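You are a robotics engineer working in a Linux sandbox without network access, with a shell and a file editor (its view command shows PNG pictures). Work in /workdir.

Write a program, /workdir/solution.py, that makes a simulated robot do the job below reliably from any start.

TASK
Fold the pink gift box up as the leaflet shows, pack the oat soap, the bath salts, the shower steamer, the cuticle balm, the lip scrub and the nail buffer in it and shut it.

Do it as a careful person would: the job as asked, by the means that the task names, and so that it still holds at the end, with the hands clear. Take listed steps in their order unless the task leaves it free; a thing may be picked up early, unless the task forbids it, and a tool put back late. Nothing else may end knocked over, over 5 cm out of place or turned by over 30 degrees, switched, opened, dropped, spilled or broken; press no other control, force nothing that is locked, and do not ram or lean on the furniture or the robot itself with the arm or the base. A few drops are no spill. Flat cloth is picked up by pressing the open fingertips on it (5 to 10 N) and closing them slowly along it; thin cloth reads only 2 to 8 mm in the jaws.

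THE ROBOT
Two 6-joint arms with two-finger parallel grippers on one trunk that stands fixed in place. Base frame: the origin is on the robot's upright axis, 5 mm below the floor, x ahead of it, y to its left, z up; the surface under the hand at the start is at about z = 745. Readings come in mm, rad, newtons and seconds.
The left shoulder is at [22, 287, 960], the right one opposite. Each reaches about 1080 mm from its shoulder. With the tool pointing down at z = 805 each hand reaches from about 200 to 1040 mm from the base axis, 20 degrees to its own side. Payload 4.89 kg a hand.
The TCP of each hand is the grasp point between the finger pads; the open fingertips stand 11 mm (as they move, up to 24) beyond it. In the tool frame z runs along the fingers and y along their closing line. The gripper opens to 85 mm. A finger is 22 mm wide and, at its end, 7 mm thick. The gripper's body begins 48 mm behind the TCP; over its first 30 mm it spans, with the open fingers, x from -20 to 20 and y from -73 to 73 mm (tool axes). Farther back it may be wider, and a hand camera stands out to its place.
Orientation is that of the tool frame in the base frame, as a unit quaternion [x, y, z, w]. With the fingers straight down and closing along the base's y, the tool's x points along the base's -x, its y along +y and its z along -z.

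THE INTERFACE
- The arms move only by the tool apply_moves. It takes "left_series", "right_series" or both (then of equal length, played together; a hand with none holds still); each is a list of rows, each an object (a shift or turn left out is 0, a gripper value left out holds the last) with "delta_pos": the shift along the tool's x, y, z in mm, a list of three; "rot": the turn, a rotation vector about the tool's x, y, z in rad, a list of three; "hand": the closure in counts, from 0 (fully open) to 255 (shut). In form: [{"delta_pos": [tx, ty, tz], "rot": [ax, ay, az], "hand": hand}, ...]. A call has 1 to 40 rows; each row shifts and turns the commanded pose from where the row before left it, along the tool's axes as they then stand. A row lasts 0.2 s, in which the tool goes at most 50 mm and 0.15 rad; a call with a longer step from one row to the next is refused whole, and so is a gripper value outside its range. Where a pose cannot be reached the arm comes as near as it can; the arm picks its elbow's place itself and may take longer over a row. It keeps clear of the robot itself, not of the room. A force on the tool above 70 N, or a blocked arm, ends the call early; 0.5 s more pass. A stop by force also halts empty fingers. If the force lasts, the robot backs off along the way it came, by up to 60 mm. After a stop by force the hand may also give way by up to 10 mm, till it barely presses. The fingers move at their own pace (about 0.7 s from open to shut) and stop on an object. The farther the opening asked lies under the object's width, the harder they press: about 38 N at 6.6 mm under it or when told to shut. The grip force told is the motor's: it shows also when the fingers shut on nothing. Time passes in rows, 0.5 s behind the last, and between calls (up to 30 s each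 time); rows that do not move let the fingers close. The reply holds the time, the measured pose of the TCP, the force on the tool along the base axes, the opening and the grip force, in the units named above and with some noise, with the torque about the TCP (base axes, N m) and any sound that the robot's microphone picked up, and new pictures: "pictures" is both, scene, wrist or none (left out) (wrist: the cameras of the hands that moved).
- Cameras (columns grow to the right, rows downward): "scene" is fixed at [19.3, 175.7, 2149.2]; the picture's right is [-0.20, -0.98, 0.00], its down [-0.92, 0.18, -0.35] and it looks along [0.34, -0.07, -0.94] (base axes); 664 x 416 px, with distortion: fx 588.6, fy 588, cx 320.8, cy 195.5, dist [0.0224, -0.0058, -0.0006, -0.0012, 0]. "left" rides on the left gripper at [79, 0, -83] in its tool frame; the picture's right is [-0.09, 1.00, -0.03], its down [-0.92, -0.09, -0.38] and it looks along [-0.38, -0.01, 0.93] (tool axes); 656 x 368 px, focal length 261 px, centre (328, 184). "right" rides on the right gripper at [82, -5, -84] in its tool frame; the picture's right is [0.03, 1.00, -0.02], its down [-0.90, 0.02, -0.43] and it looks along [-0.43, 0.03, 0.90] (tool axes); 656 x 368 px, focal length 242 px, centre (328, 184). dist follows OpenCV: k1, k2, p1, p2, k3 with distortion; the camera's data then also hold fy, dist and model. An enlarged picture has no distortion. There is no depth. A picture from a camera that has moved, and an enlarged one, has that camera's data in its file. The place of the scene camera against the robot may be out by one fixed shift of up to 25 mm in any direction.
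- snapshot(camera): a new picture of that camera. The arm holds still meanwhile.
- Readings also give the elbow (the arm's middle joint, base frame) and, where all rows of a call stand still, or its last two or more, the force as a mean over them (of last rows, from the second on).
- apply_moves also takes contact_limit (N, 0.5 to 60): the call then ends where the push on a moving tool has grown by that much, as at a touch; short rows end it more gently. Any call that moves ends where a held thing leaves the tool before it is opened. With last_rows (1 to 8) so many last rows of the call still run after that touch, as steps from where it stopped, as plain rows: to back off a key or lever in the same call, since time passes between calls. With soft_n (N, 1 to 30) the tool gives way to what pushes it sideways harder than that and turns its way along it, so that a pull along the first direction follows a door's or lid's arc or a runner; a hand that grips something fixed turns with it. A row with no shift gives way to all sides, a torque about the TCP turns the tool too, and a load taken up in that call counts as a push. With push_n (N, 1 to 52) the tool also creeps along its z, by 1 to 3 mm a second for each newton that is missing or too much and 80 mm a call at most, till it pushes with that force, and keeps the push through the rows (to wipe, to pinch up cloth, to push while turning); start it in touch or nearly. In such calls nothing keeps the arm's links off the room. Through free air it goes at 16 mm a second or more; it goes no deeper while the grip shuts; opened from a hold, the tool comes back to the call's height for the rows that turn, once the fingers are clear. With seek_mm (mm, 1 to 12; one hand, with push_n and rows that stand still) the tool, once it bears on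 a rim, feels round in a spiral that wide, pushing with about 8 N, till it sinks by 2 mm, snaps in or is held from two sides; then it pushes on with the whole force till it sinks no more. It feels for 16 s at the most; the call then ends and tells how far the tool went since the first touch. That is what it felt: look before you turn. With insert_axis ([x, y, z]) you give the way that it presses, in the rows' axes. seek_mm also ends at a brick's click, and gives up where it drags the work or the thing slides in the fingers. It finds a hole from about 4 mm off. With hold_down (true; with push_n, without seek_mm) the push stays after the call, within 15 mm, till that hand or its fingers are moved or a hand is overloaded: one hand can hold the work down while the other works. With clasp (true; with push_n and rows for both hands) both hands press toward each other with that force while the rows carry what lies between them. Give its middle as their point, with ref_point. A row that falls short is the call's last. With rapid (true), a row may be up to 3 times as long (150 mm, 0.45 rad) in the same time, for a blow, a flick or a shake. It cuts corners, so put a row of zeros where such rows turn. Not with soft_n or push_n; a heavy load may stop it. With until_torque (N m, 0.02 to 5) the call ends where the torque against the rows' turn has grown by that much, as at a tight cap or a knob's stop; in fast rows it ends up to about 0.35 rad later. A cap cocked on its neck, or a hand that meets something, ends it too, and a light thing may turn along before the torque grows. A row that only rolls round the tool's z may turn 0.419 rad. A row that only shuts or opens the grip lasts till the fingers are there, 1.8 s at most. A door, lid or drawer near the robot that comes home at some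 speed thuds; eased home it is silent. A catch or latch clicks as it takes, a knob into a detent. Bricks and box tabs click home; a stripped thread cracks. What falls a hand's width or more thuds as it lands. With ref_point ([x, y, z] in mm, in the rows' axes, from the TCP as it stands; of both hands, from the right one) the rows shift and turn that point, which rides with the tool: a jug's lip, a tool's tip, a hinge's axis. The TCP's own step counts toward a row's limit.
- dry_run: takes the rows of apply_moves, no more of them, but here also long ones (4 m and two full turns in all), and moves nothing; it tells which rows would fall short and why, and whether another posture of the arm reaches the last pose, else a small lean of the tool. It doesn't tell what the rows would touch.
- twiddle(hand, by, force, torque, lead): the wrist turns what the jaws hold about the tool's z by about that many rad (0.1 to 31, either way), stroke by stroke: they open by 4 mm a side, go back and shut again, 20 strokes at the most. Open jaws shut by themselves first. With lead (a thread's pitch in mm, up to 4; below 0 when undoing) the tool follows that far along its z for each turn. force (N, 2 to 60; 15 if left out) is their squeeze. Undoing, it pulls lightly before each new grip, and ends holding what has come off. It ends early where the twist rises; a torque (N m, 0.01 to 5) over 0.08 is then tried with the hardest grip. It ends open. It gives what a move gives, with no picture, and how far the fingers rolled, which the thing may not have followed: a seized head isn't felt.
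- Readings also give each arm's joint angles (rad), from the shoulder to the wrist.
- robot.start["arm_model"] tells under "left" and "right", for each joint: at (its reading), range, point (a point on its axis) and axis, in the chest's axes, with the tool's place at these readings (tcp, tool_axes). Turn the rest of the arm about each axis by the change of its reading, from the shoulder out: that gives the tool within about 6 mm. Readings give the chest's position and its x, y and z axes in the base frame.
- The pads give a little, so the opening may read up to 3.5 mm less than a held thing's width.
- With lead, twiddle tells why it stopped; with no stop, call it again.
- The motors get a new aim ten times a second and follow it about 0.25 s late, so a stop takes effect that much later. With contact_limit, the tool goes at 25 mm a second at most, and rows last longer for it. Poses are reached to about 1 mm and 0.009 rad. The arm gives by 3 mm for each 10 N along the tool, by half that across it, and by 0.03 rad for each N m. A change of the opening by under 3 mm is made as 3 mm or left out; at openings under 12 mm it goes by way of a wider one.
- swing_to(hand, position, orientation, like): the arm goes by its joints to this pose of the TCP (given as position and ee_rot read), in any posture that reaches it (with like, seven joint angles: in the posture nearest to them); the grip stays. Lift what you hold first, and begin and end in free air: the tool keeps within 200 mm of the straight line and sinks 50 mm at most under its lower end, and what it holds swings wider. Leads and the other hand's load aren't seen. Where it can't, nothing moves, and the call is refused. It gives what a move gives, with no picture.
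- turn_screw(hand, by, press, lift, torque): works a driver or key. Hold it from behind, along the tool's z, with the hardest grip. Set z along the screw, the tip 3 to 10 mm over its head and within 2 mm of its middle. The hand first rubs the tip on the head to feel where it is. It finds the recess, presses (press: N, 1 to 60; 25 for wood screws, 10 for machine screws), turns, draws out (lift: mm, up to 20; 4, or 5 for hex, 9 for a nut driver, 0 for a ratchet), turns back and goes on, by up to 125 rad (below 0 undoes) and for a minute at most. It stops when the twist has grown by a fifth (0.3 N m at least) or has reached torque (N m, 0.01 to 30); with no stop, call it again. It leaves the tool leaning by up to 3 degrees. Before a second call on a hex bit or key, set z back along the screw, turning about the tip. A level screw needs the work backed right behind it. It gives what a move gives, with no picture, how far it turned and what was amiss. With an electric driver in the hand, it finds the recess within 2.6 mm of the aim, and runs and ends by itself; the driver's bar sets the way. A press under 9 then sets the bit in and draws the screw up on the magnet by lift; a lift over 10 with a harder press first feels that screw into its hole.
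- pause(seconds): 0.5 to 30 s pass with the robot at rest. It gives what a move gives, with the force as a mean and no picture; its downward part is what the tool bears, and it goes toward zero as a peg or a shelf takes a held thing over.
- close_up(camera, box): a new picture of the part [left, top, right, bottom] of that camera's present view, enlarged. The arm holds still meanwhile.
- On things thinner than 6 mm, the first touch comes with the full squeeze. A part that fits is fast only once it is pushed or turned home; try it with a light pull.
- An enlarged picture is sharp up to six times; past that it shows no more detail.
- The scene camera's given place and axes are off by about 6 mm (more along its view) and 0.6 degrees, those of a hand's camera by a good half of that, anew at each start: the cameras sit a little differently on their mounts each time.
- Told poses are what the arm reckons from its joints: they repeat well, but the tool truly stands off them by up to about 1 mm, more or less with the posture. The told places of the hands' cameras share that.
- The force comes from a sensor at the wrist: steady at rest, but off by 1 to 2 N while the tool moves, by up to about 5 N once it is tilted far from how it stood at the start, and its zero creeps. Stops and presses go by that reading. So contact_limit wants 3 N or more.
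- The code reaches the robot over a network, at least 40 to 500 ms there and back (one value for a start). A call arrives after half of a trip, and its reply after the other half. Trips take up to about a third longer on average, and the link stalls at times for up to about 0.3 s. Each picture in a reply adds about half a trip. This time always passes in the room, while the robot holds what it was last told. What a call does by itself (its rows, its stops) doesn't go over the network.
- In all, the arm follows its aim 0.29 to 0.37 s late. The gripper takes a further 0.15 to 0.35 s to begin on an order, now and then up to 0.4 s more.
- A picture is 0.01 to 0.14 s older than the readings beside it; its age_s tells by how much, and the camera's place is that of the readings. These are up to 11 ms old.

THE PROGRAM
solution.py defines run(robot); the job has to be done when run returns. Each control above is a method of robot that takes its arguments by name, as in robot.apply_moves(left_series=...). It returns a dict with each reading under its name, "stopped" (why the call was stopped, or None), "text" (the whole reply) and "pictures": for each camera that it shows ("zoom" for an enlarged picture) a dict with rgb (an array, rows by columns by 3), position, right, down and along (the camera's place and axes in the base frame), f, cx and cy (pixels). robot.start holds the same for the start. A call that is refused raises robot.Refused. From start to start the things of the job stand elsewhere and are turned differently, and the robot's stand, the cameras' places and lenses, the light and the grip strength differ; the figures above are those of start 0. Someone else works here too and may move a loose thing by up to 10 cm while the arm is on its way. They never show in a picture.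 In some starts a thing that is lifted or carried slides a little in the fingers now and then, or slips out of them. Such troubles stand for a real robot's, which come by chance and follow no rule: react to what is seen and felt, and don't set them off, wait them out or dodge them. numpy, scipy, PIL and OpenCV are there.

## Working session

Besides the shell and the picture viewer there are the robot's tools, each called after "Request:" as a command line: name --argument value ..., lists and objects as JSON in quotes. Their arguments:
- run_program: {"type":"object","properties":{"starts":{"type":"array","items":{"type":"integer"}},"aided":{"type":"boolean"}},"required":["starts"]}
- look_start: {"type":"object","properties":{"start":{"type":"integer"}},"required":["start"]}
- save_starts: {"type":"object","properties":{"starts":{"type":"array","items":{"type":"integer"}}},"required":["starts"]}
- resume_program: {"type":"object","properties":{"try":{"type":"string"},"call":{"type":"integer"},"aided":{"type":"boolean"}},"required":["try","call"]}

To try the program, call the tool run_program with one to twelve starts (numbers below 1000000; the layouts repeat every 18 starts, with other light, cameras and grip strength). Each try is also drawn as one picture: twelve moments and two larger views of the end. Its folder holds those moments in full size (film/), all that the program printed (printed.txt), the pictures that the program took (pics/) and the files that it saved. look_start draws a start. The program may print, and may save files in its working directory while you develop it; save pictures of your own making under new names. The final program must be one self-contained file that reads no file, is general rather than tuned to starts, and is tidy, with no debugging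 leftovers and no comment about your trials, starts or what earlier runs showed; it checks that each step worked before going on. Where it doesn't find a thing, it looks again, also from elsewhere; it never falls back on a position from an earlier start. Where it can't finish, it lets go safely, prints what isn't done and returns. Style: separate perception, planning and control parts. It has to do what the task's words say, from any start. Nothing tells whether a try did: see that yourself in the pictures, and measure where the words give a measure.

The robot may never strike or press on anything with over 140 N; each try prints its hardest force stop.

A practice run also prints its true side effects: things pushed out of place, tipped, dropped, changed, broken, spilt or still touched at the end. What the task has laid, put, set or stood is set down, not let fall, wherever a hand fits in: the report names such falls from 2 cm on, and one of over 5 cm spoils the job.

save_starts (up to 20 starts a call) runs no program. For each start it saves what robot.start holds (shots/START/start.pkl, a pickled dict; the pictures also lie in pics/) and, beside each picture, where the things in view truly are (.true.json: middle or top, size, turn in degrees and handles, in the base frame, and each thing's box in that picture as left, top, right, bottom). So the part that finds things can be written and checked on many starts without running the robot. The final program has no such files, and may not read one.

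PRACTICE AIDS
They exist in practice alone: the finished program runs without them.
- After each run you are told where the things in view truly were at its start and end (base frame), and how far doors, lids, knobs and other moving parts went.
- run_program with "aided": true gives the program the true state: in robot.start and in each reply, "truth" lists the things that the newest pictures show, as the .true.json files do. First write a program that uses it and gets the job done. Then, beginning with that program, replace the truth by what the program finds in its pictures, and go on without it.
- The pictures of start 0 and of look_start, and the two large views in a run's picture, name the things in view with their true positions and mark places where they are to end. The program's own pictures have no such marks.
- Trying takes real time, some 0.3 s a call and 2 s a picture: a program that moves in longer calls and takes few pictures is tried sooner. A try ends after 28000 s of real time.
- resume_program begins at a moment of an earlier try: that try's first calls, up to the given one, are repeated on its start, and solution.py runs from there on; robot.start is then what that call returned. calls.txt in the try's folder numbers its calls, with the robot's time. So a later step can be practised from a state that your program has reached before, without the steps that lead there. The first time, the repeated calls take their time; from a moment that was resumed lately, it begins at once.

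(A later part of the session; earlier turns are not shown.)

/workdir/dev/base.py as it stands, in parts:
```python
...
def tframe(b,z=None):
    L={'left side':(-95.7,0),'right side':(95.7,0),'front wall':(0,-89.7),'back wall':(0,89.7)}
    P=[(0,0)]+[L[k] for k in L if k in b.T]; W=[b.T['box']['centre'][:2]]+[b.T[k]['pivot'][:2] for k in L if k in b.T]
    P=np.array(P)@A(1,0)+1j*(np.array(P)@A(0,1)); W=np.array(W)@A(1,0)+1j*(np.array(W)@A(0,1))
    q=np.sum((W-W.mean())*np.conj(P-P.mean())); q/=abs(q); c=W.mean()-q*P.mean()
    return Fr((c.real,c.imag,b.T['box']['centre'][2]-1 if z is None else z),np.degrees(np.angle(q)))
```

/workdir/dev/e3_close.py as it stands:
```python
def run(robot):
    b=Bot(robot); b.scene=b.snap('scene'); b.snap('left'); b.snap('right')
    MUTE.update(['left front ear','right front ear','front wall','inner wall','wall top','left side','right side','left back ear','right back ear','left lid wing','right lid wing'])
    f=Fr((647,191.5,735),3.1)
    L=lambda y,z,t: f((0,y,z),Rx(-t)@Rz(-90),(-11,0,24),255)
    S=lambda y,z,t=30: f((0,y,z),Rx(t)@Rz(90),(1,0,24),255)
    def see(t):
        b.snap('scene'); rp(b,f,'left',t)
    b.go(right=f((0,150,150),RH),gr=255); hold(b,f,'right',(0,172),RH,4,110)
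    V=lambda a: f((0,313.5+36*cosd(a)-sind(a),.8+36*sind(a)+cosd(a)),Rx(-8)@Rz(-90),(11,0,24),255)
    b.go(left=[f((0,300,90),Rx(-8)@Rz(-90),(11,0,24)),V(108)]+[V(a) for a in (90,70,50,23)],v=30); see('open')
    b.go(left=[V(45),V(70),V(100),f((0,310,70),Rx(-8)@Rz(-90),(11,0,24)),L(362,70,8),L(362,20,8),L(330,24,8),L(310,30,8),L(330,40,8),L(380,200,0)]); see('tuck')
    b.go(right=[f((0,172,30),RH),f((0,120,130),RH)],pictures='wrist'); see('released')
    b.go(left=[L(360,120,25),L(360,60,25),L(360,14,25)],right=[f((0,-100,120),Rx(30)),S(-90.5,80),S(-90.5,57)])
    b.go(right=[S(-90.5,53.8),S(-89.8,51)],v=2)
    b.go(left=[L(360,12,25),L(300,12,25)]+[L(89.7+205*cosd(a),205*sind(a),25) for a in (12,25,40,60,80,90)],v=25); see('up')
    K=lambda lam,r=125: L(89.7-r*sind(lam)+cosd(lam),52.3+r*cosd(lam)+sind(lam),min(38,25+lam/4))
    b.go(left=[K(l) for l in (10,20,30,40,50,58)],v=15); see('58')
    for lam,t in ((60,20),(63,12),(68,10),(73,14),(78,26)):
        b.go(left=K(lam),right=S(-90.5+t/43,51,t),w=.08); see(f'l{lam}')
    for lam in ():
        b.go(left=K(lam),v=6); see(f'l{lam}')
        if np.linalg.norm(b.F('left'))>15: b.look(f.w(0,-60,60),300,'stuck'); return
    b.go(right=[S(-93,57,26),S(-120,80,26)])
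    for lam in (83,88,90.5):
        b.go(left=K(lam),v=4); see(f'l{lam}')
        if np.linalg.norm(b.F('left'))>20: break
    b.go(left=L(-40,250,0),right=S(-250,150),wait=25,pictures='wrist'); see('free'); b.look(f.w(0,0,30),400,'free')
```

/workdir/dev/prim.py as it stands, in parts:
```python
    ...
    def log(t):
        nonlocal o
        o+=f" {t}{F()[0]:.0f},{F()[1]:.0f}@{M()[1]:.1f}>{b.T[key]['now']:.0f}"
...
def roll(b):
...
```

View /tmp/a.png

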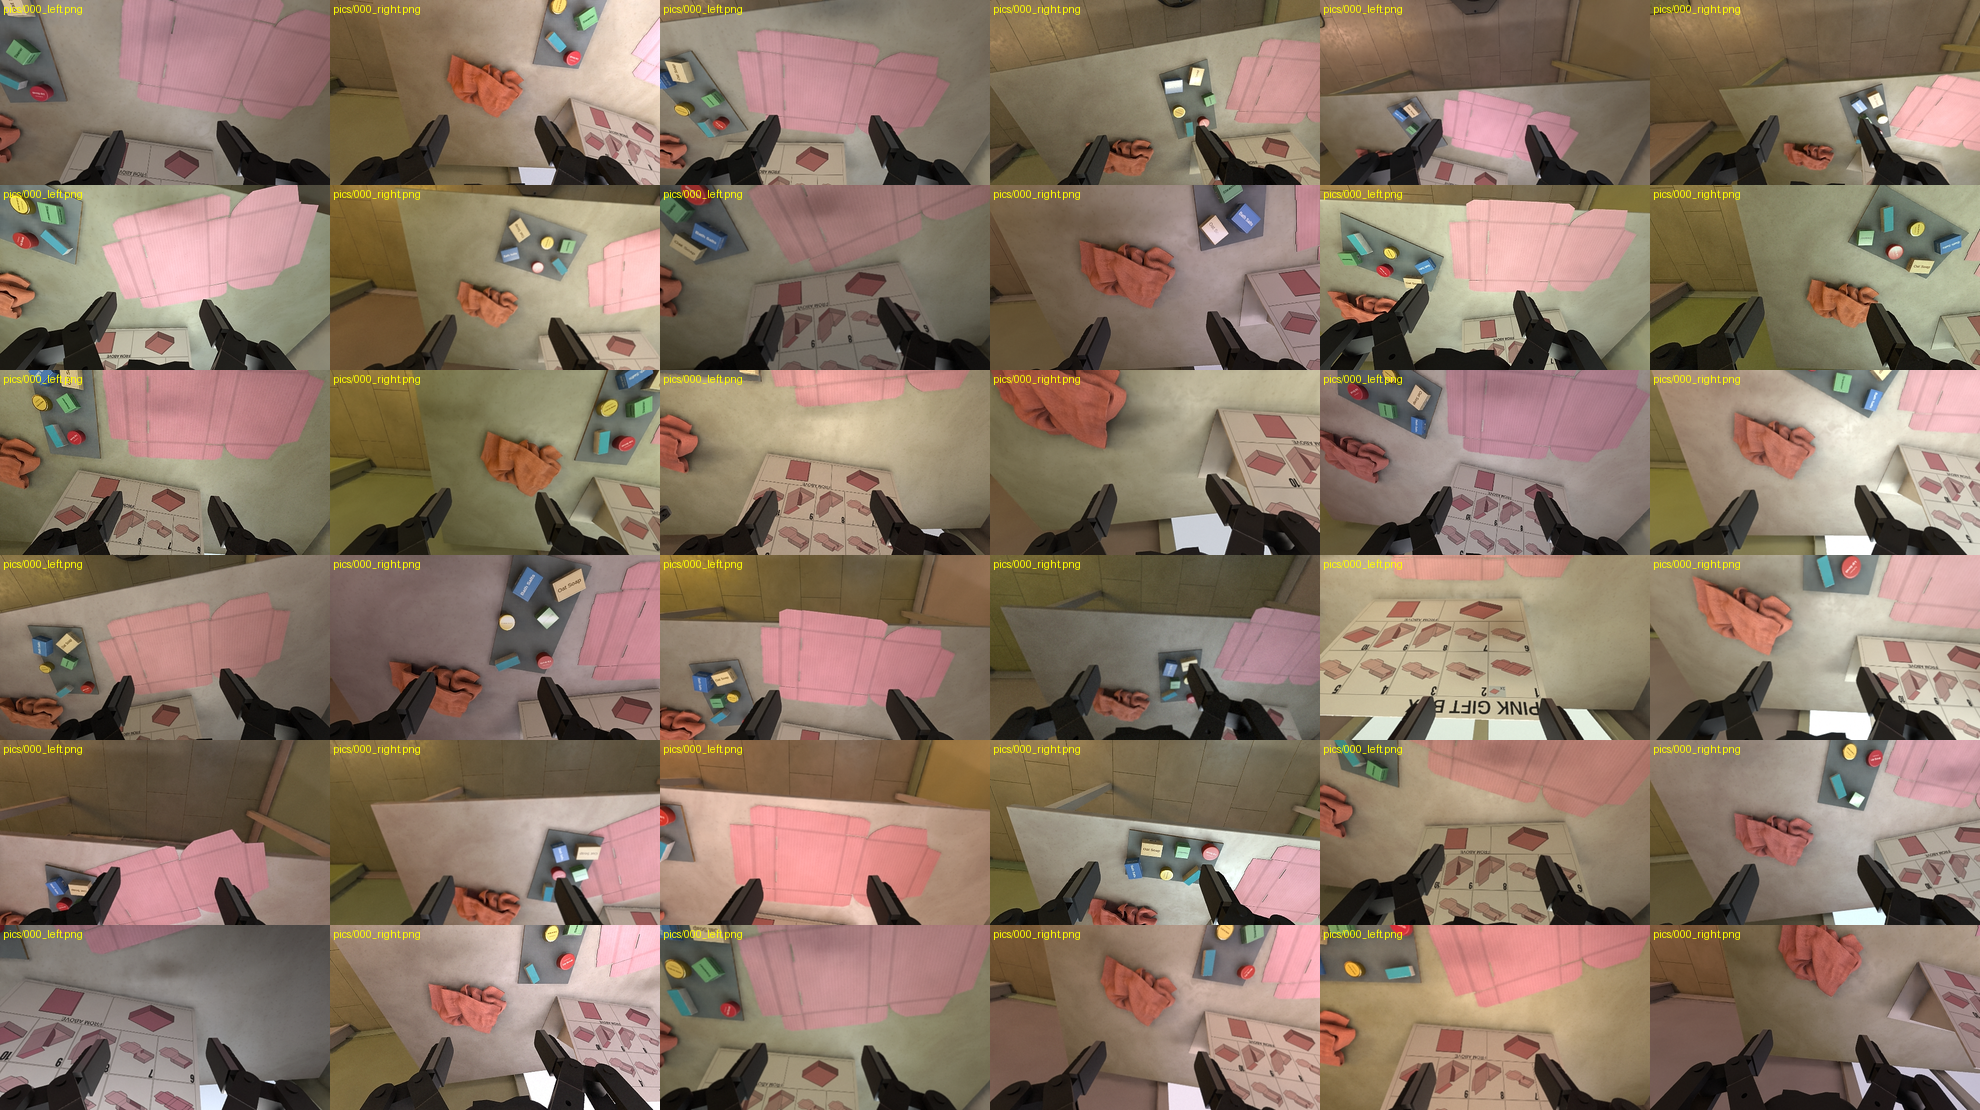

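```bash
mkdir -p /workdir/src && cd /workdir/src && cat > a_model.py <<'E'
"""Fold a gift box from its flat blank, pack six things in it and shut it.

The parts: geometry (frames, the box, the things), perception (hand cameras),
planning (reach, clearance, which hand does what), control (moves, touch) and the job.
Lengths are in mm, angles in degrees, forces in newtons.

The box's frame has its origin on the table under the middle of the floor, y toward
the lid and x toward the side wall that is farther from the robot.
"""
import itertools
import re
from typing import Callable, NamedTuple, Optional

import cv2
import numpy as np
from scipy.optimize import least_squares
from scipy.spatial.transform import Rotation


# ======================================================================== geometry

HANDS = ("left", "right")
OTHER = {"left": "right", "right": "left"}
DOWN = np.diag([-1.0, 1.0, -1.0])
TIP = 24.0              # the shut fingertips, beyond the TCP
FINGER = 11.0           # half a finger's width
OPEN = 85.0


class Failure(Exception):
    """A step of the job could not be done."""


def vec(*values):
    return np.array(values, float)


def sin(angle):
    return np.sin(np.radians(angle))


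def cos(angle):
    return np.cos(np.radians(angle))


def wrap(angle, period=360.0):
    return (angle + period / 2) % period - period / 2


def bearing(v):
    return np.degrees(np.arctan2(v[..., 1], v[..., 0]))


def turn(axis, angle=1.0):
    return cv2.Rodrigues(np.radians(np.asarray(axis, float) * angle))[0]


def rx(angle):
    return turn((1, 0, 0), angle)


def ry(angle):
    return turn((0, 1, 0), angle)


def rz(angle):
    return turn((0, 0, 1), angle)


def lean(toward, angle):
    """The turn that leans an upright hand's wrist toward that bearing."""
    return turn((-sin(toward), cos(toward), 0), angle)


def tip_reach(gap):
    """How far the fingertips stand beyond the TCP at that opening."""
    return TIP - 13 * (gap / OPEN) ** 2.5


class Pose(NamedTuple):
    """Place and axes of a TCP, and the opening to ask for on the way there."""
    p: np.ndarray
    R: np.ndarray
    gap: Optional[float] = None

    def point(self, at=(0, 0, TIP)):
        return self.p + self.R @ at

    def shifted(self, by):
        return self._replace(p=self.p + by)

    def raised(self, by):
        return self.shifted(vec(0, 0, by))

    def opened(self, gap):
        return self._replace(gap=gap)


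def tool(point, rotation, at=(0, 0, TIP), gap=None):
    """The pose, turned so from straight down, that puts the tool's point `at` on `point`."""
    R = rotation @ DOWN
    return Pose(np.asarray(point, float) - R @ at, R, gap)


CARD = 1.5
HALF_X, HALF_Y, HEIGHT = 95.7, 89.7, 52.3       # the tray, from crease to crease
RIM = HEIGHT + CARD                             # the top of the doubled front wall
LID_X, LID_START, LID_END = 92.3, 141.3, 313.5
FLAP = 44.6                                     # the depth of the lid's wings and tuck flap
SIDES = {"near": -1, "far": 1}
ENDS = {"front": -1, "back": 1}


class Panel(NamedTuple):
    """A piece of the flat blank, with a point of its crease and the way out from there."""
    parent: Optional[str]
    crease: tuple
    outward: tuple
    outline: list


def _blank():
    def band(x, y0, y1, x1=None):
        return [(-x, y0), (x, y0), (x1 or x, y1), (-(x1 or x), y1)]

    panels = {
        "floor": Panel(None, (0, HALF_Y), (0, -1), band(HALF_X, -HALF_Y, HALF_Y)),
        "front wall": Panel("floor", (0, -HALF_Y), (0, -1), band(97, -HALF_Y, -141.5)),
        "wall top": Panel("front wall", (0, -141.5), (0, -1), band(94, -141.5, -146.8)),
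        "inner wall": Panel("wall top", (0, -146.8), (0, -1), band(94, -146.8, -196.8, 91)),
        "back wall": Panel(None, (0, HALF_Y), (0, 1), band(96, HALF_Y, LID_START)),
        "lid": Panel("back wall", (0, LID_START), (0, 1), band(LID_X, LID_START, LID_END)),
        "tuck flap": Panel("lid", (0, LID_END), (0, 1), band(88, LID_END, LID_END + FLAP, 76)),
    }
    wall = [(HALF_X, -87), (148, -87), (148, 87), (HALF_X, 87)]
    ear = [(98, 87), (147, 87), (147, 132), (138, 146), (98, 146)]
    wing = [(LID_X, 148), (110, 155), (124, 167), (133, 181), (137, 197), (137, 293), (LID_X, 309)]
    for side, sx in SIDES.items():
        panels[f"{side} wall"] = Panel("floor", (sx * HALF_X, 0), (sx, 0), [(sx * x, y) for x, y in wall])
        panels[f"{side} wing"] = Panel("lid", (sx * LID_X, 250), (sx, 0), [(sx * x, y) for x, y in wing])
        for end, sy in ENDS.items():
            panels[f"{side} {end} ear"] = Panel(f"{side} wall", (sx * HALF_X, sy * 87), (0, sy),
                                                [(sx * x, sy * y) for x, y in ear])
    return panels


def _along_outline(outline, step):
    """Points on a closed outline, and the outline's direction at each."""
    points, directions = [], []
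    for a, b in zip(np.array(outline, float), np.roll(outline, -1, axis=0)):
        length = np.linalg.norm(b - a)
        count = max(1, round(length / step))
        points += [a + (b - a) * (i + 0.5) / count for i in range(count)]
        directions += [(b - a) / length] * count
    return np.array(points), np.array(directions)


PANELS = _blank()
EDGES = {name: _along_outline(panel.outline, 6) for name, panel in PANELS.items()}
PLACE = ("x", "y", "yaw")


class Box(dict):
    """The box's state: its place (x, y, z, yaw) and how far each panel is folded."""

    @classmethod
    def flat(cls, x, y, z, yaw):
        return cls(dict.fromkeys(PANELS, 0.0), x=x, y=y, z=z, yaw=yaw)

    def but(self, changes):
        return Box({**self, **dict(changes)})

    @property
    def origin(self):
        return vec(self["x"], self["y"], self["z"])

    @property
    def axes(self):
        return rz(self["yaw"])

    def point(self, local):
        return self.origin + np.asarray(local, float) @ self.axes.T

    def local(self, point):
        return (point - self.origin) @ self.axes

    def pose(self, local):
        return Pose(self.point(local.p), self.axes @ local.R, local.gap)

    def frames(self):
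        """For each panel (R, t): its flat point q lies at R q + t, in the middle of the card."""
        frames = {None: (self.axes, self.point((0, 0, CARD / 2)))}
        for name, panel in PANELS.items():
            R, t = frames[panel.parent]
            fold = turn((panel.outward[1], -panel.outward[0], 0), self[name])
            crease = vec(*panel.crease, 0)
            frames[name] = (R @ fold, t + R @ (crease - fold @ crease))
        del frames[None]
        return frames

    def faces(self):
        """The corners of each panel."""
        return [np.array(PANELS[name].outline) @ R[:, :2].T + t for name, (R, t) in self.frames().items()]

    def edges(self):
        """Points on the edges of the panels' inner faces, and the edges' directions."""
        frames = self.frames().items()
        return (np.vstack([EDGES[name][0] @ R[:, :2].T + t + R[:, 2] * CARD / 2 for name, (R, t) in frames]),
                np.vstack([EDGES[name][1] @ R[:, :2].T for name, (R, _) in frames]))


E
cat > /tmp/st.py <<'E'
exec(open('/workdir/src/a_model.py').read())
import pickle,json
from PIL import Image
tiles=[]
for s in list(range(20))+[25,31,43,49,1013,50007]:
    st=pickle.load(open(f'/workdir/shots/{s}/start.pkl','rb'))
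    d=json.load(open(f'/workdir/shots/{s}/pics/000_scene.true.json')); T={t['name']:t for t in (d if isinstance(d,list) else d['things'])}['pink gift box']
    box=Box.flat(*T['centre'][:2],T['centre'][2]-1,T['yaw']); o=f'{s}'
    for c in HANDS:
        p=st['pictures'][c]; m=np.zeros((368,656),np.uint8)
        for f in box.faces():
            q=f-p['position']; w=q@p['along']; cv2.fillPoly(m,[np.c_[p['cx']+p['f']*(q@p['right'])/w,p['cy']+p['f']*(q@p['down'])/w].astype(np.int32)],1)
        L=np.log(cv2.GaussianBlur(p['rgb'].astype('f4'),(0,0),.8)+6); pk=L[...,0]+.5*L[...,2]-1.5*L[...,1]; br=p['rgb'].max(2)>65
        i=(cv2.erode(m,np.ones((21,21)))>0)&br; r=(cv2.dilate(m,np.ones((51,51)))>cv2.dilate(m,np.ones((21,21))))&br
        if i.sum()>500: o+=f" | in {np.percentile(pk[i],[5,50,95]).round(2)} out {np.percentile(pk[r],[5,50,95]).round(2)}"
    print(o)
E
python3 /tmp/st.py; ls /workdir/runs/0{22,25,26,31,36}*/pics | head -60 | tr '\n' ' '
```

```text
0 | in [0.31 0.32 0.34] out [-0.    0.02  0.03] | in [0.12 0.14 0.22] out [0.04 0.05 0.06]
1 | in [0.31 0.33 0.36] out [-0.01 -0.    0.01] | in [0.27 0.28 0.3 ] out [-0.05 -0.03 -0.01]
2 | in [0.32 0.36 0.37] out [0.02 0.04 0.15] | in [0.24 0.28 0.3 ] out [-0.07 -0.02  0.07]
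3 | in [0.24 0.26 0.28] out [-0.11 -0.1  -0.03] | in [0.18 0.22 0.27] out [-0.05 -0.04 -0.03]
4 | in [0.25 0.26 0.28] out [-0.04 -0.02  0.05] | in [0.36 0.37 0.38] out [0.1  0.1  0.15]
5 | in [0.23 0.24 0.26] out [-0.22 -0.08 -0.02]
6 | in [0.35 0.38 0.4 ] out [-0.09 -0.08 -0.06]
7 | in [0.32 0.34 0.36] out [-0.03 -0.02 -0.01]
8 | in [0.35 0.36 0.37] out [0.04 0.06 0.08] | in [0.24 0.24 0.25] out [-0.04 -0.01 -0.  ]
9 | in [0.29 0.3  0.33] out [0.02 0.04 0.05] | in [0.38 0.4  0.41] out [0.1  0.11 0.13]
10 | in [0.39 0.41 0.42] out [-0.07  0.03  0.05] | in [0.27 0.29 0.3 ] out [-0.11 -0.03  0.05]
11 | in [0.26 0.27 0.28] out [-0.04 -0.02 -0.01] | in [0.21 0.22 0.23] out [-0.08 -0.02 -0.01]
12 | in [0.37 0.39 0.4 ] out [-0.06  0.09  0.15] | in [0.01 0.34 0.35] out [-0.03  0.05  0.07]
13 | in [0.41 0.44 0.45] out [0.11 0.11 0.13] | in [0.28 0.29 0.3 ] out [-0.1  -0.05 -0.02]
14 | in [0.29 0.31 0.33] out [0.   0.02 0.05] | in [0.28 0.3  0.31] out [-0.07  0.03  0.93]
15 | in [0.36 0.38 0.39] out [0.01 0.02 0.03] | in [0.21 0.24 0.31] out [0.07 0.08 0.09]
16 | in [0.28 0.3  0.32] out [-0.1  -0.07 -0.02] | in [0.35 0.38 0.39] out [-0.22  0.1   0.75]
17 | in [0.42 0.44 0.46] out [-0.    0.01  0.02]
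18 | in [0.41 0.43 0.45] out [0.02 0.04 0.05]
19 | in [0.35 0.37 0.39] out [0.02 0.04 0.07] | in [0.21 0.22 0.23] out [-0.07 -0.06 -0.04]
25 | in [0.36 0.38 0.4 ] out [0.02 0.03 0.04]
31 | in [0.31 0.33 0.35] out [-0.07 -0.04  0.  ] | in [0.17 0.19 0.2 ] out [-0.14 -0.1  -0.09]
43 | in [0.22 0.23 0.25] out [-0.04 -0.03 -0.01]
49 | in [0.29 0.31 0.33] out [0.04 0.06 0.08] | in [0.26 0.27 0.28] out [0.01 0.02 0.03]
1013 | in [0.28 0.32 0.34] out [-0.    0.01  0.05] | in [0.47 0.49 0.51] out [0.05 0.15 0.18]
50007 | in [0.15 0.17 0.19] out [-0.16 -0.15 -0.02] | in [0.26 0.28 0.3 ] out [0.01 0.03 0.04]
/workdir/runs/022_start9/pics: 000_left.json 000_left.png 000_right.json 000_right.png 000_scene.json 000_scene.png 001_left.json 001_left.png 001_right.json 001_right.png 001_scene.json 001_scene.png 146_zoom.json 146_zoom.png 150_zoom.json 150_zoom.png 154_zoom.json 154_zoom.png 161_zoom.json 161_zoom.png  /workdir/runs/025_start16/pics: 000_left.json 000_left.png 000_right.json 000_right.png 000_scene.json 000_scene.png 001_left.json 001_left.png 001_right.json 001_right.png 001_scene.json 001_scene.png 081_zoom.json 081_zoom.png 088_zoom.json 088_zoom.png 101_zoom.json 101_zoom.png  /workdir/runs/025_start9/pics: 000_left.json 000_left.png 000_right.json 000_right.png 000_scene.json 000_scene.png 001_left.json 001_left.png 001_right.json 001_right.png 001_scene.json 001_scene.png 087_zoom.json 087_zoom.png 094_zoom.json 094_zoom.png 101_zoom.json 
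```

```bash
cd /workdir/src && cat > b_perception.py <<'E'
# ====================================================================== perception

class View:
    """A picture from a hand's camera, with that camera's place."""

    def __init__(self, hand, picture, mount):
        self.hand = hand
        self.f, self.middle = picture["f"], vec(picture["cx"] - 0.5, picture["cy"] - 0.5)
        self.told = vec(*picture["position"]), np.column_stack([picture[k] for k in ("right", "down", "along")])
        self.correct(mount)
        self.rgb = cv2.GaussianBlur(np.asarray(picture["rgb"], np.float32), (0, 0), 0.8)
        red, green, blue = np.moveaxis(np.log(self.rgb + 6), -1, 0)
        pinkness = red + 0.5 * blue - 1.5 * green
        white = np.percentile(self.rgb[..., 1], 90)
        lit = self.rgb[..., 1] > 0.6 * white
        table, card = np.percentile(pinkness[lit], (25, 95))
        plain = lit & (abs(pinkness - table) < 0.05)
        self.table = np.median(self.rgb[plain], axis=0)
        self.dark = self.rgb.max(axis=-1) < 0.33 * white
        self.pink = (pinkness > table + np.clip((card - table) / 2, 0.07, 0.17)) & ~self.dark
        self.excess = self.rgb @ (vec(1, -1.5, 0.5) / self.table).astype(np.float32)
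        self.evidence = np.where(self.dark, 0, np.where(self.pink, 1, -1)).astype(np.float32)

    def correct(self, mount):
        """Allow for the camera's turn and shift on its mount."""
        position, axes = self.told
        self.position, self.axes = position + axes @ mount[3:], axes @ turn(mount[:3])

    def project(self, points):
        q = (points - self.position) @ self.axes
        return self.middle + self.f * q[..., :2] / np.maximum(q[..., 2:], 10)

    def shadow(self, points, z):
        """Where the lines of sight through the points meet the level z."""
        rays = points - self.position
        return self.position + rays * (z - self.position[2]) / np.minimum(rays[..., 2:], -1e-3)

    def on_level(self, pixels, z):
        rays = np.column_stack([(pixels - self.middle) / self.f, np.ones(len(pixels))])
        return self.shadow(self.position + rays @ self.axes.T, z)

    def silhouette(self, faces):
        return fill(self.pink.shape, [self.project(face) for face in faces])


def fill(shape, polygons):
    mask = np.zeros(shape, np.uint8)
    for polygon in polygons:
        cv2.fillPoly(mask, [np.round(polygon * 16).astype(np.int32)], 1, shift=4)
    return mask


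def sample(image, pixels, outside=0.0):
    """The image's values at these (column, row) places."""
    at = np.asarray(pixels, np.float32)
    grid = at if at.ndim == 3 else at[:, None]
    values = cv2.remap(np.asarray(image, np.float32), grid, None, cv2.INTER_LINEAR, borderValue=(outside,) * 3)
    return values if at.ndim == 3 else values[:, 0]


def level_grid(middle, z, radius, step):
    """Points on a level, with x along the columns and y along the rows."""
    x, y = np.meshgrid(*[np.arange(-radius, radius + step / 2, step)] * 2)
    return np.stack([x + middle[0], y + middle[1], np.full_like(x, z)], axis=-1)


def search_box(view, box, radius, turns):
    """The place within that radius and those turns where the box covers the pink best."""
    step, size = 5.0, 460
    evidence = sample(view.evidence, view.project(level_grid(box.origin, box["z"], radius + size, step)))
    best, found = -np.inf, box
    for by in turns:
        turned = box.but({"yaw": box["yaw"] + by})
        shadows = [(view.shadow(face, box["z"]) - box.origin + size)[:, :2] / step for face in turned.faces()]
        inside = fill((int(2 * size / step) + 1,) * 2, shadows).astype(np.float32)
        template = 2 * inside - cv2.dilate(inside, np.ones((11, 11)))
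        _, score, _, at = cv2.minMaxLoc(cv2.matchTemplate(evidence, template, cv2.TM_CCORR))
        if score > best:
            best, found = score, turned.but(zip("xy", box.origin[:2] + vec(*at) * step - radius))
    return found


def search_fold(view, box, name, low, high):
    """The fold of one panel, between those angles, with which the box covers the pink best."""
    def score(angle):
        mask = view.silhouette(box.but({name: angle}).faces())
        return view.evidence[mask > 0].sum() - 3 * abs(angle - box[name])

    return box.but({name: max(np.arange(low, high + 1, 4.0), key=score)})


class Match(NamedTuple):
    """Points of the box's outline and the pink edge that a view shows at each."""
    view: View
    index: np.ndarray
    pixels: np.ndarray
    normals: np.ndarray
    expected: int

    def errors(self, points):
        return np.sum((self.view.project(points[self.index]) - self.pixels) * self.normals, axis=1)


def match_outline(view, box, reach):
    """Look for the pink's edge within `reach` pixels of each point on the box's silhouette."""
    points, directions = box.edges()
    pixels = view.project(points)
    normals = (view.project(points + directions) - pixels) @ [[0, 1], [-1, 0]]
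    normals /= np.maximum(np.linalg.norm(normals, axis=1, keepdims=True), 1e-6)
    mask = view.silhouette(box.faces())
    normals[sample(mask, pixels + 3 * normals) > 0.5] *= -1
    outer = pixels[:, None] + normals[:, None] * vec(2, 4, 6)[:, None]
    index = np.flatnonzero((sample(mask | view.dark, outer, 1).max(axis=1) < 0.3)
                           & (sample(mask & ~view.dark, pixels - 3 * normals) > 0.7))
    if len(index) == 0:
        return Match(view, index, pixels[index], normals[index], 0)
    pixels, normals = pixels[index], normals[index]
    offsets = np.arange(-reach, reach + 0.1, 0.5)

    def across(image, shift):
        return sample(image, pixels[:, None] + normals[:, None] * (offsets + shift)[:, None])

    drop = across(view.excess, -1) - across(view.excess, 1)
    edge = (across(view.evidence, -2.5) > 0.5) & (across(view.evidence, 3) < -0.5) & (drop > 0.015)
    peak = np.argmax(np.where(edge, drop * (1 - 0.5 * abs(offsets) / reach), 0), axis=1)
    weights = np.maximum(drop, 1e-6) ** 2 * (abs(offsets - offsets[peak, None]) <= 1.5)
    found = pixels + normals * (weights @ offsets / weights.sum(axis=1))[:, None]
    good = edge.any(axis=1)
    return Match(view, index[good], found[good], normals[good], len(index))


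class Fit(NamedTuple):
    box: Box
    mounts: dict
    points: int
    share: float

    @property
    def good(self):
        return self.points >= 40 and self.share >= 0.6


MOUNT_SPREAD = vec(0.4, 0.4, 0.4, 4, 4, 4)


def fit_outline(views, box, spreads, mounts=None):
    """Fit the figures named in `spreads` to the views, and the cameras' mounts if given."""
    names, hands = list(spreads), list(mounts or ())
    prior = np.concatenate([[box[name] for name in names], np.zeros(6 * len(hands))])
    spread = np.concatenate([list(spreads.values())] + [MOUNT_SPREAD] * len(hands))
    values = np.concatenate([prior[:len(names)]] + [mounts[hand] for hand in hands])

    def unpack(v):
        fitted = dict(zip(hands, v[len(names):].reshape(-1, 6)))
        for view in views:
            if view.hand in fitted:
                view.correct(fitted[view.hand])
        return box.but(zip(names, v)), fitted

    def errors(v, matches):
        points = unpack(v)[0].edges()[0]
        return np.concatenate([match.errors(points) for match in matches])

    def residuals(v, matches):
        e = errors(v, matches)
        return np.concatenate([np.sign(e) * np.sqrt(np.log1p(e ** 2)), (v - prior) / spread])

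    for reach in (14, 8, 4):
        matches = [match_outline(view, unpack(values)[0], reach) for view in views]
        values = least_squares(residuals, values, args=(matches,), x_scale=spread, max_nfev=15).x
    near = int(np.sum(abs(errors(values, matches)) < 2))
    return Fit(*unpack(values), near, near / max(1, sum(match.expected for match in matches)))


E
cat > /workdir/dev/ld.py <<'E'
import pickle,json,glob,time,sys
from PIL import Image
for f in sorted(glob.glob('/workdir/src/[a-y]_*.py')): exec(compile(open(f).read(),f,'exec'))
np.set_printoptions(suppress=True,precision=1,linewidth=200)
def start(s): return pickle.load(open(f'/workdir/shots/{s}/start.pkl','rb'))
def truth(s):
    T={}
    for c in ('scene','left','right'):
        d=json.load(open(f'/workdir/shots/{s}/pics/000_{c}.true.json')); T.update({t['name']:t for t in (d if isinstance(d,list) else d['things'])})
    return T
def tbox(s):
    T=truth(s)['pink gift box']; return Box.flat(*T['centre'][:2],T['centre'][2]-1,T['yaw'])
def pic(path):
    p=json.load(open(path[:-4]+'.json')); p['rgb']=np.array(Image.open(path).convert('RGB')); return p
def overlay(v,box,k=2):
    im=cv2.resize(v.rgb.astype(np.uint8),None,fx=k,fy=k,interpolation=cv2.INTER_CUBIC)
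    for q in v.project(box.edges()[0]):
        if abs(q).max()<2000: cv2.circle(im,tuple(np.round((q+.5)*k-.5).astype(int).tolist()),1,(0,0,255),-1)
    return im
E
cat > /tmp/t.py <<'E'
exec(open('/workdir/dev/ld.py').read())
rect=[]
for s in (1,3,5,9,10,13,19,31,49,1013,50007,2,12,6,8):
    v=View('left',start(s)['pictures']['left'],np.zeros(6)); t=tbox(s); t0=time.time()
    b=search_box(v,Box.flat(550,180,t['z'],0),400,range(-40,41,4))
    f=fit_outline([v],b,dict(x=30,y=30,yaw=10),{'left':np.zeros(6)})
    print(s,np.array([b[k]-t[k] for k in PLACE]),np.array([f.box[k]-t[k] for k in PLACE]),f.mounts['left'],f.points,round(f.share,2),round(time.time()-t0,1))
    X,Y=np.meshgrid(np.arange(-160,160,1/3),np.arange(-215,375,1/3),indexing='ij')
    if s in(1,3,9,10,13,19,31,49,1013,50007):
        px=v.project(f.box.point(np.stack([X,Y,X*0+1.5],-1))); e=sample(v.excess,px,np.nan); e/=np.nanmedian(e[300:600,500:900]); e[sample(cv2.dilate(v.dark.astype('u1'),np.ones((5,5))),px)>0]=np.nan; rect.append(e)
m=np.nanmedian(rect,0); im=np.dstack([np.clip(np.nan_to_num(m)*200+30,0,255).astype('u1')]*3)
for f in Box.flat(0,0,0,0).faces(): cv2.polylines(im,[np.round(np.c_[(f[:,1]+215)*3,(f[:,0]+160)*3]).astype(np.int32)],True,(255,0,0),1)
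Image.fromarray(im).save('/tmp/a.png')
E
python3 /tmp/t.py 2>&1 | grep -v Warn
```

```text
1 [ 8.  1. -1.] [ 2.  -2.4 -0.5] [ 0.4 -0.3 -0.2  0.1 -1.   2.1] 246 0.95 0.2
3 [-8. -1. -2.] [-1.1 -1.1 -0.2] [-0.6 -0.2 -0.1  0.   0.5 -1.3] 248 0.96 0.1
5 [-2. -4.  1.] [-2.7 -1.4  1.2] [-0.1  0.   0.  -0.   0.9 -1.5] 270 0.98 0.1
9 [ 0. -2. -2.] [ 0.3 -5.5 -0.2] [-0.  -0.2 -0.1  0.1 -1.   2. ] 247 0.99 0.1
10 [-2.  5.  0.] [-1.  -0.3  0.6] [-0.1 -0.4 -0.2  0.1 -1.   2.7] 260 0.98 0.1
13 [ 0. -1.  0.] [ 0.5 -2.8 -0.1] [-0.5 -0.3 -0.1 -0.  -0.7  1.9] 247 0.96 0.1
19 [-2.  1. -1.] [-1.9 -1.9 -0.3] [-0.  -0.1 -0.   0.1 -0.2  0.6] 255 0.98 0.1
31 [0. 4. 0.] [-1.3 -2.6 -0. ] [-0.4 -0.4 -0.2  0.2 -0.9  2.4] 250 0.99 0.1
49 [ 0. -1.  0.] [-1.2  0.2 -0.1] [-0.2 -0.  -0.  -0.  -0.5  0.9] 242 0.95 0.1
1013 [3. 1. 1.] [ 0.1 -3.8  0.5] [-0.  -0.2 -0.1  0.1 -0.1  0.2] 280 1.0 0.1
50007 [ 2. -1.  2.] [ 2.7 -2.5  0.2] [-0.3 -0.1 -0.   0.   0.3 -0.6] 261 0.96 0.1
2 [11.  1. -1.] [ 4.3 -1.4  0.4] [ 0.4 -0.1 -0.1  0.1 -0.2  0.8] 251 1.0 0.1
12 [ 3.  0. -1.] [6.2 0.3 0.2] [-0.4 -0.2 -0.1  0.1 -0.6  1.4] 169 0.87 0.1
6 [-1. -2. -1.] [ 4.2 -1.  -0.4] [-0.2 -0.2 -0.1 -0.1  2.6 -6.5] 178 1.0 0.1
8 [-2. -4.  0.] [ 1.2 -3.7 -0.6] [-0.2 -0.1 -0.  -0.   0.1 -0.3] 182 1.0 0.1
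```

View /tmp/a.png

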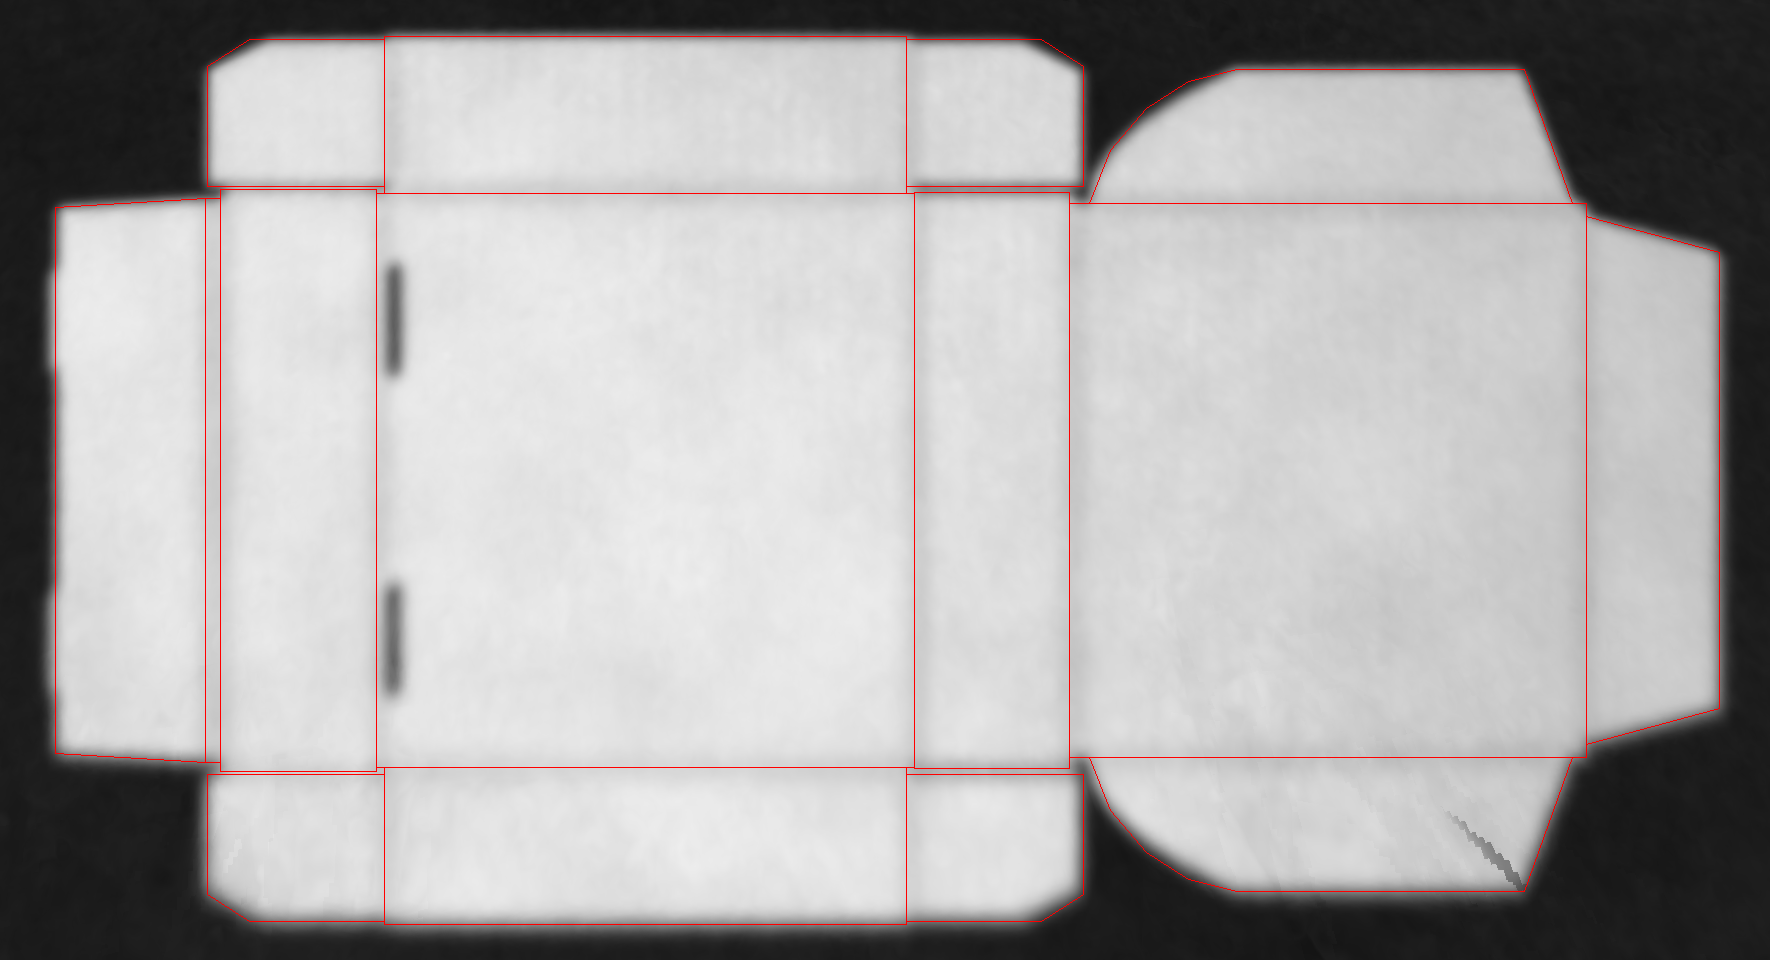

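```bash
cd /workdir
python3 - <<'E'
p='/workdir/src/a_model.py'; s=open(p).read()
s=s.replace("(147, 132), (138, 146)","(147, 127), (137, 146)").replace("[(LID_X, 148), (110, 155), (124, 167), (133, 181), (137, 197), (137, 293), (LID_X, 309)]","[(LID_X, 148), (109, 156), (123, 168), (132, 182), (137, 199), (137, 294), (LID_X, 310)]").replace("band(88, LID_END, LID_END + FLAP, 76)","band(89, LID_END, LID_END + FLAP, 77.5)").replace("-196.8, 91)","-196.8, 91.5)")
open(p,'w').write(s)
E
cat > /tmp/t.py <<'E'
exec(open('/workdir/dev/ld.py').read())
N=['oat soap','bath salts','shower steamer','cuticle balm','lip scrub','nail buffer']; S={n:[] for n in N}; Z={n:[] for n in N}; tiles={n:[] for n in N}
for s in list(range(20))+[25,31,43,49,1013,50007]:
    T=truth(s); st=start(s)
    for n in N:
        if n not in T: continue
        t=T[n]; Z[n].append(t['size'])
        for c in HANDS:
            v=View(c,st['pictures'][c],np.zeros(6)); px=v.project(vec(*t['centre'][:2],t['foot_top_z'][1]))
            if 15<px[0]<640 and 15<px[1]<240:
                g=sample(v.rgb/v.table,v.project(level_grid(t['centre'],t['foot_top_z'][1],45,1.2)))
                tiles[n].append(np.clip(g*160,0,255).astype('u1')); m=np.log(np.median(g[31:45,31:45].reshape(-1,3),0)+.04); S[n].append([m[0]-m[1],m[2]-m[1],m.max()])
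np.set_printoptions(precision=2)
for n in N: print(n,np.min(Z[n],0),np.max(Z[n],0),np.percentile(S[n],[10,50,90],axis=0).T.round(2).tolist())
k=min(24,*map(len,tiles.values()))
Image.fromarray(np.vstack([np.hstack(tiles[n][:k]) for n in N])).save('/tmp/a.png')
E
python3 /tmp/t.py
```

```text
oat soap [36. 51. 20.] [41. 58. 24.] [[-0.04, 0.04, 0.07], [-0.17, -0.12, 0.06], [0.29, 0.41, 0.64]]
bath salts [33. 46. 23.] [39. 54. 27.] [[-0.41, -0.32, -0.16], [0.26, 0.35, 0.43], [0.26, 0.48, 0.74]]
shower steamer [34. 34. 22.] [38. 38. 26.] [[-0.45, -0.39, -0.25], [-0.27, -0.19, 0.03], [0.1, 0.28, 0.59]]
cuticle balm [35. 35. 18.] [41. 41. 20.] [[-0.05, 0.07, 0.15], [-0.7, -0.51, -0.22], [0.35, 0.47, 0.56]]
lip scrub [37. 37. 20.] [43. 43. 24.] [[0.21, 0.73, 0.96], [0.02, 0.14, 0.27], [0.17, 0.28, 0.47]]
nail buffer [22. 55. 20.] [26. 65. 23.] [[-0.82, -0.7, -0.6], [0.11, 0.18, 0.25], [0.19, 0.29, 0.47]]
```

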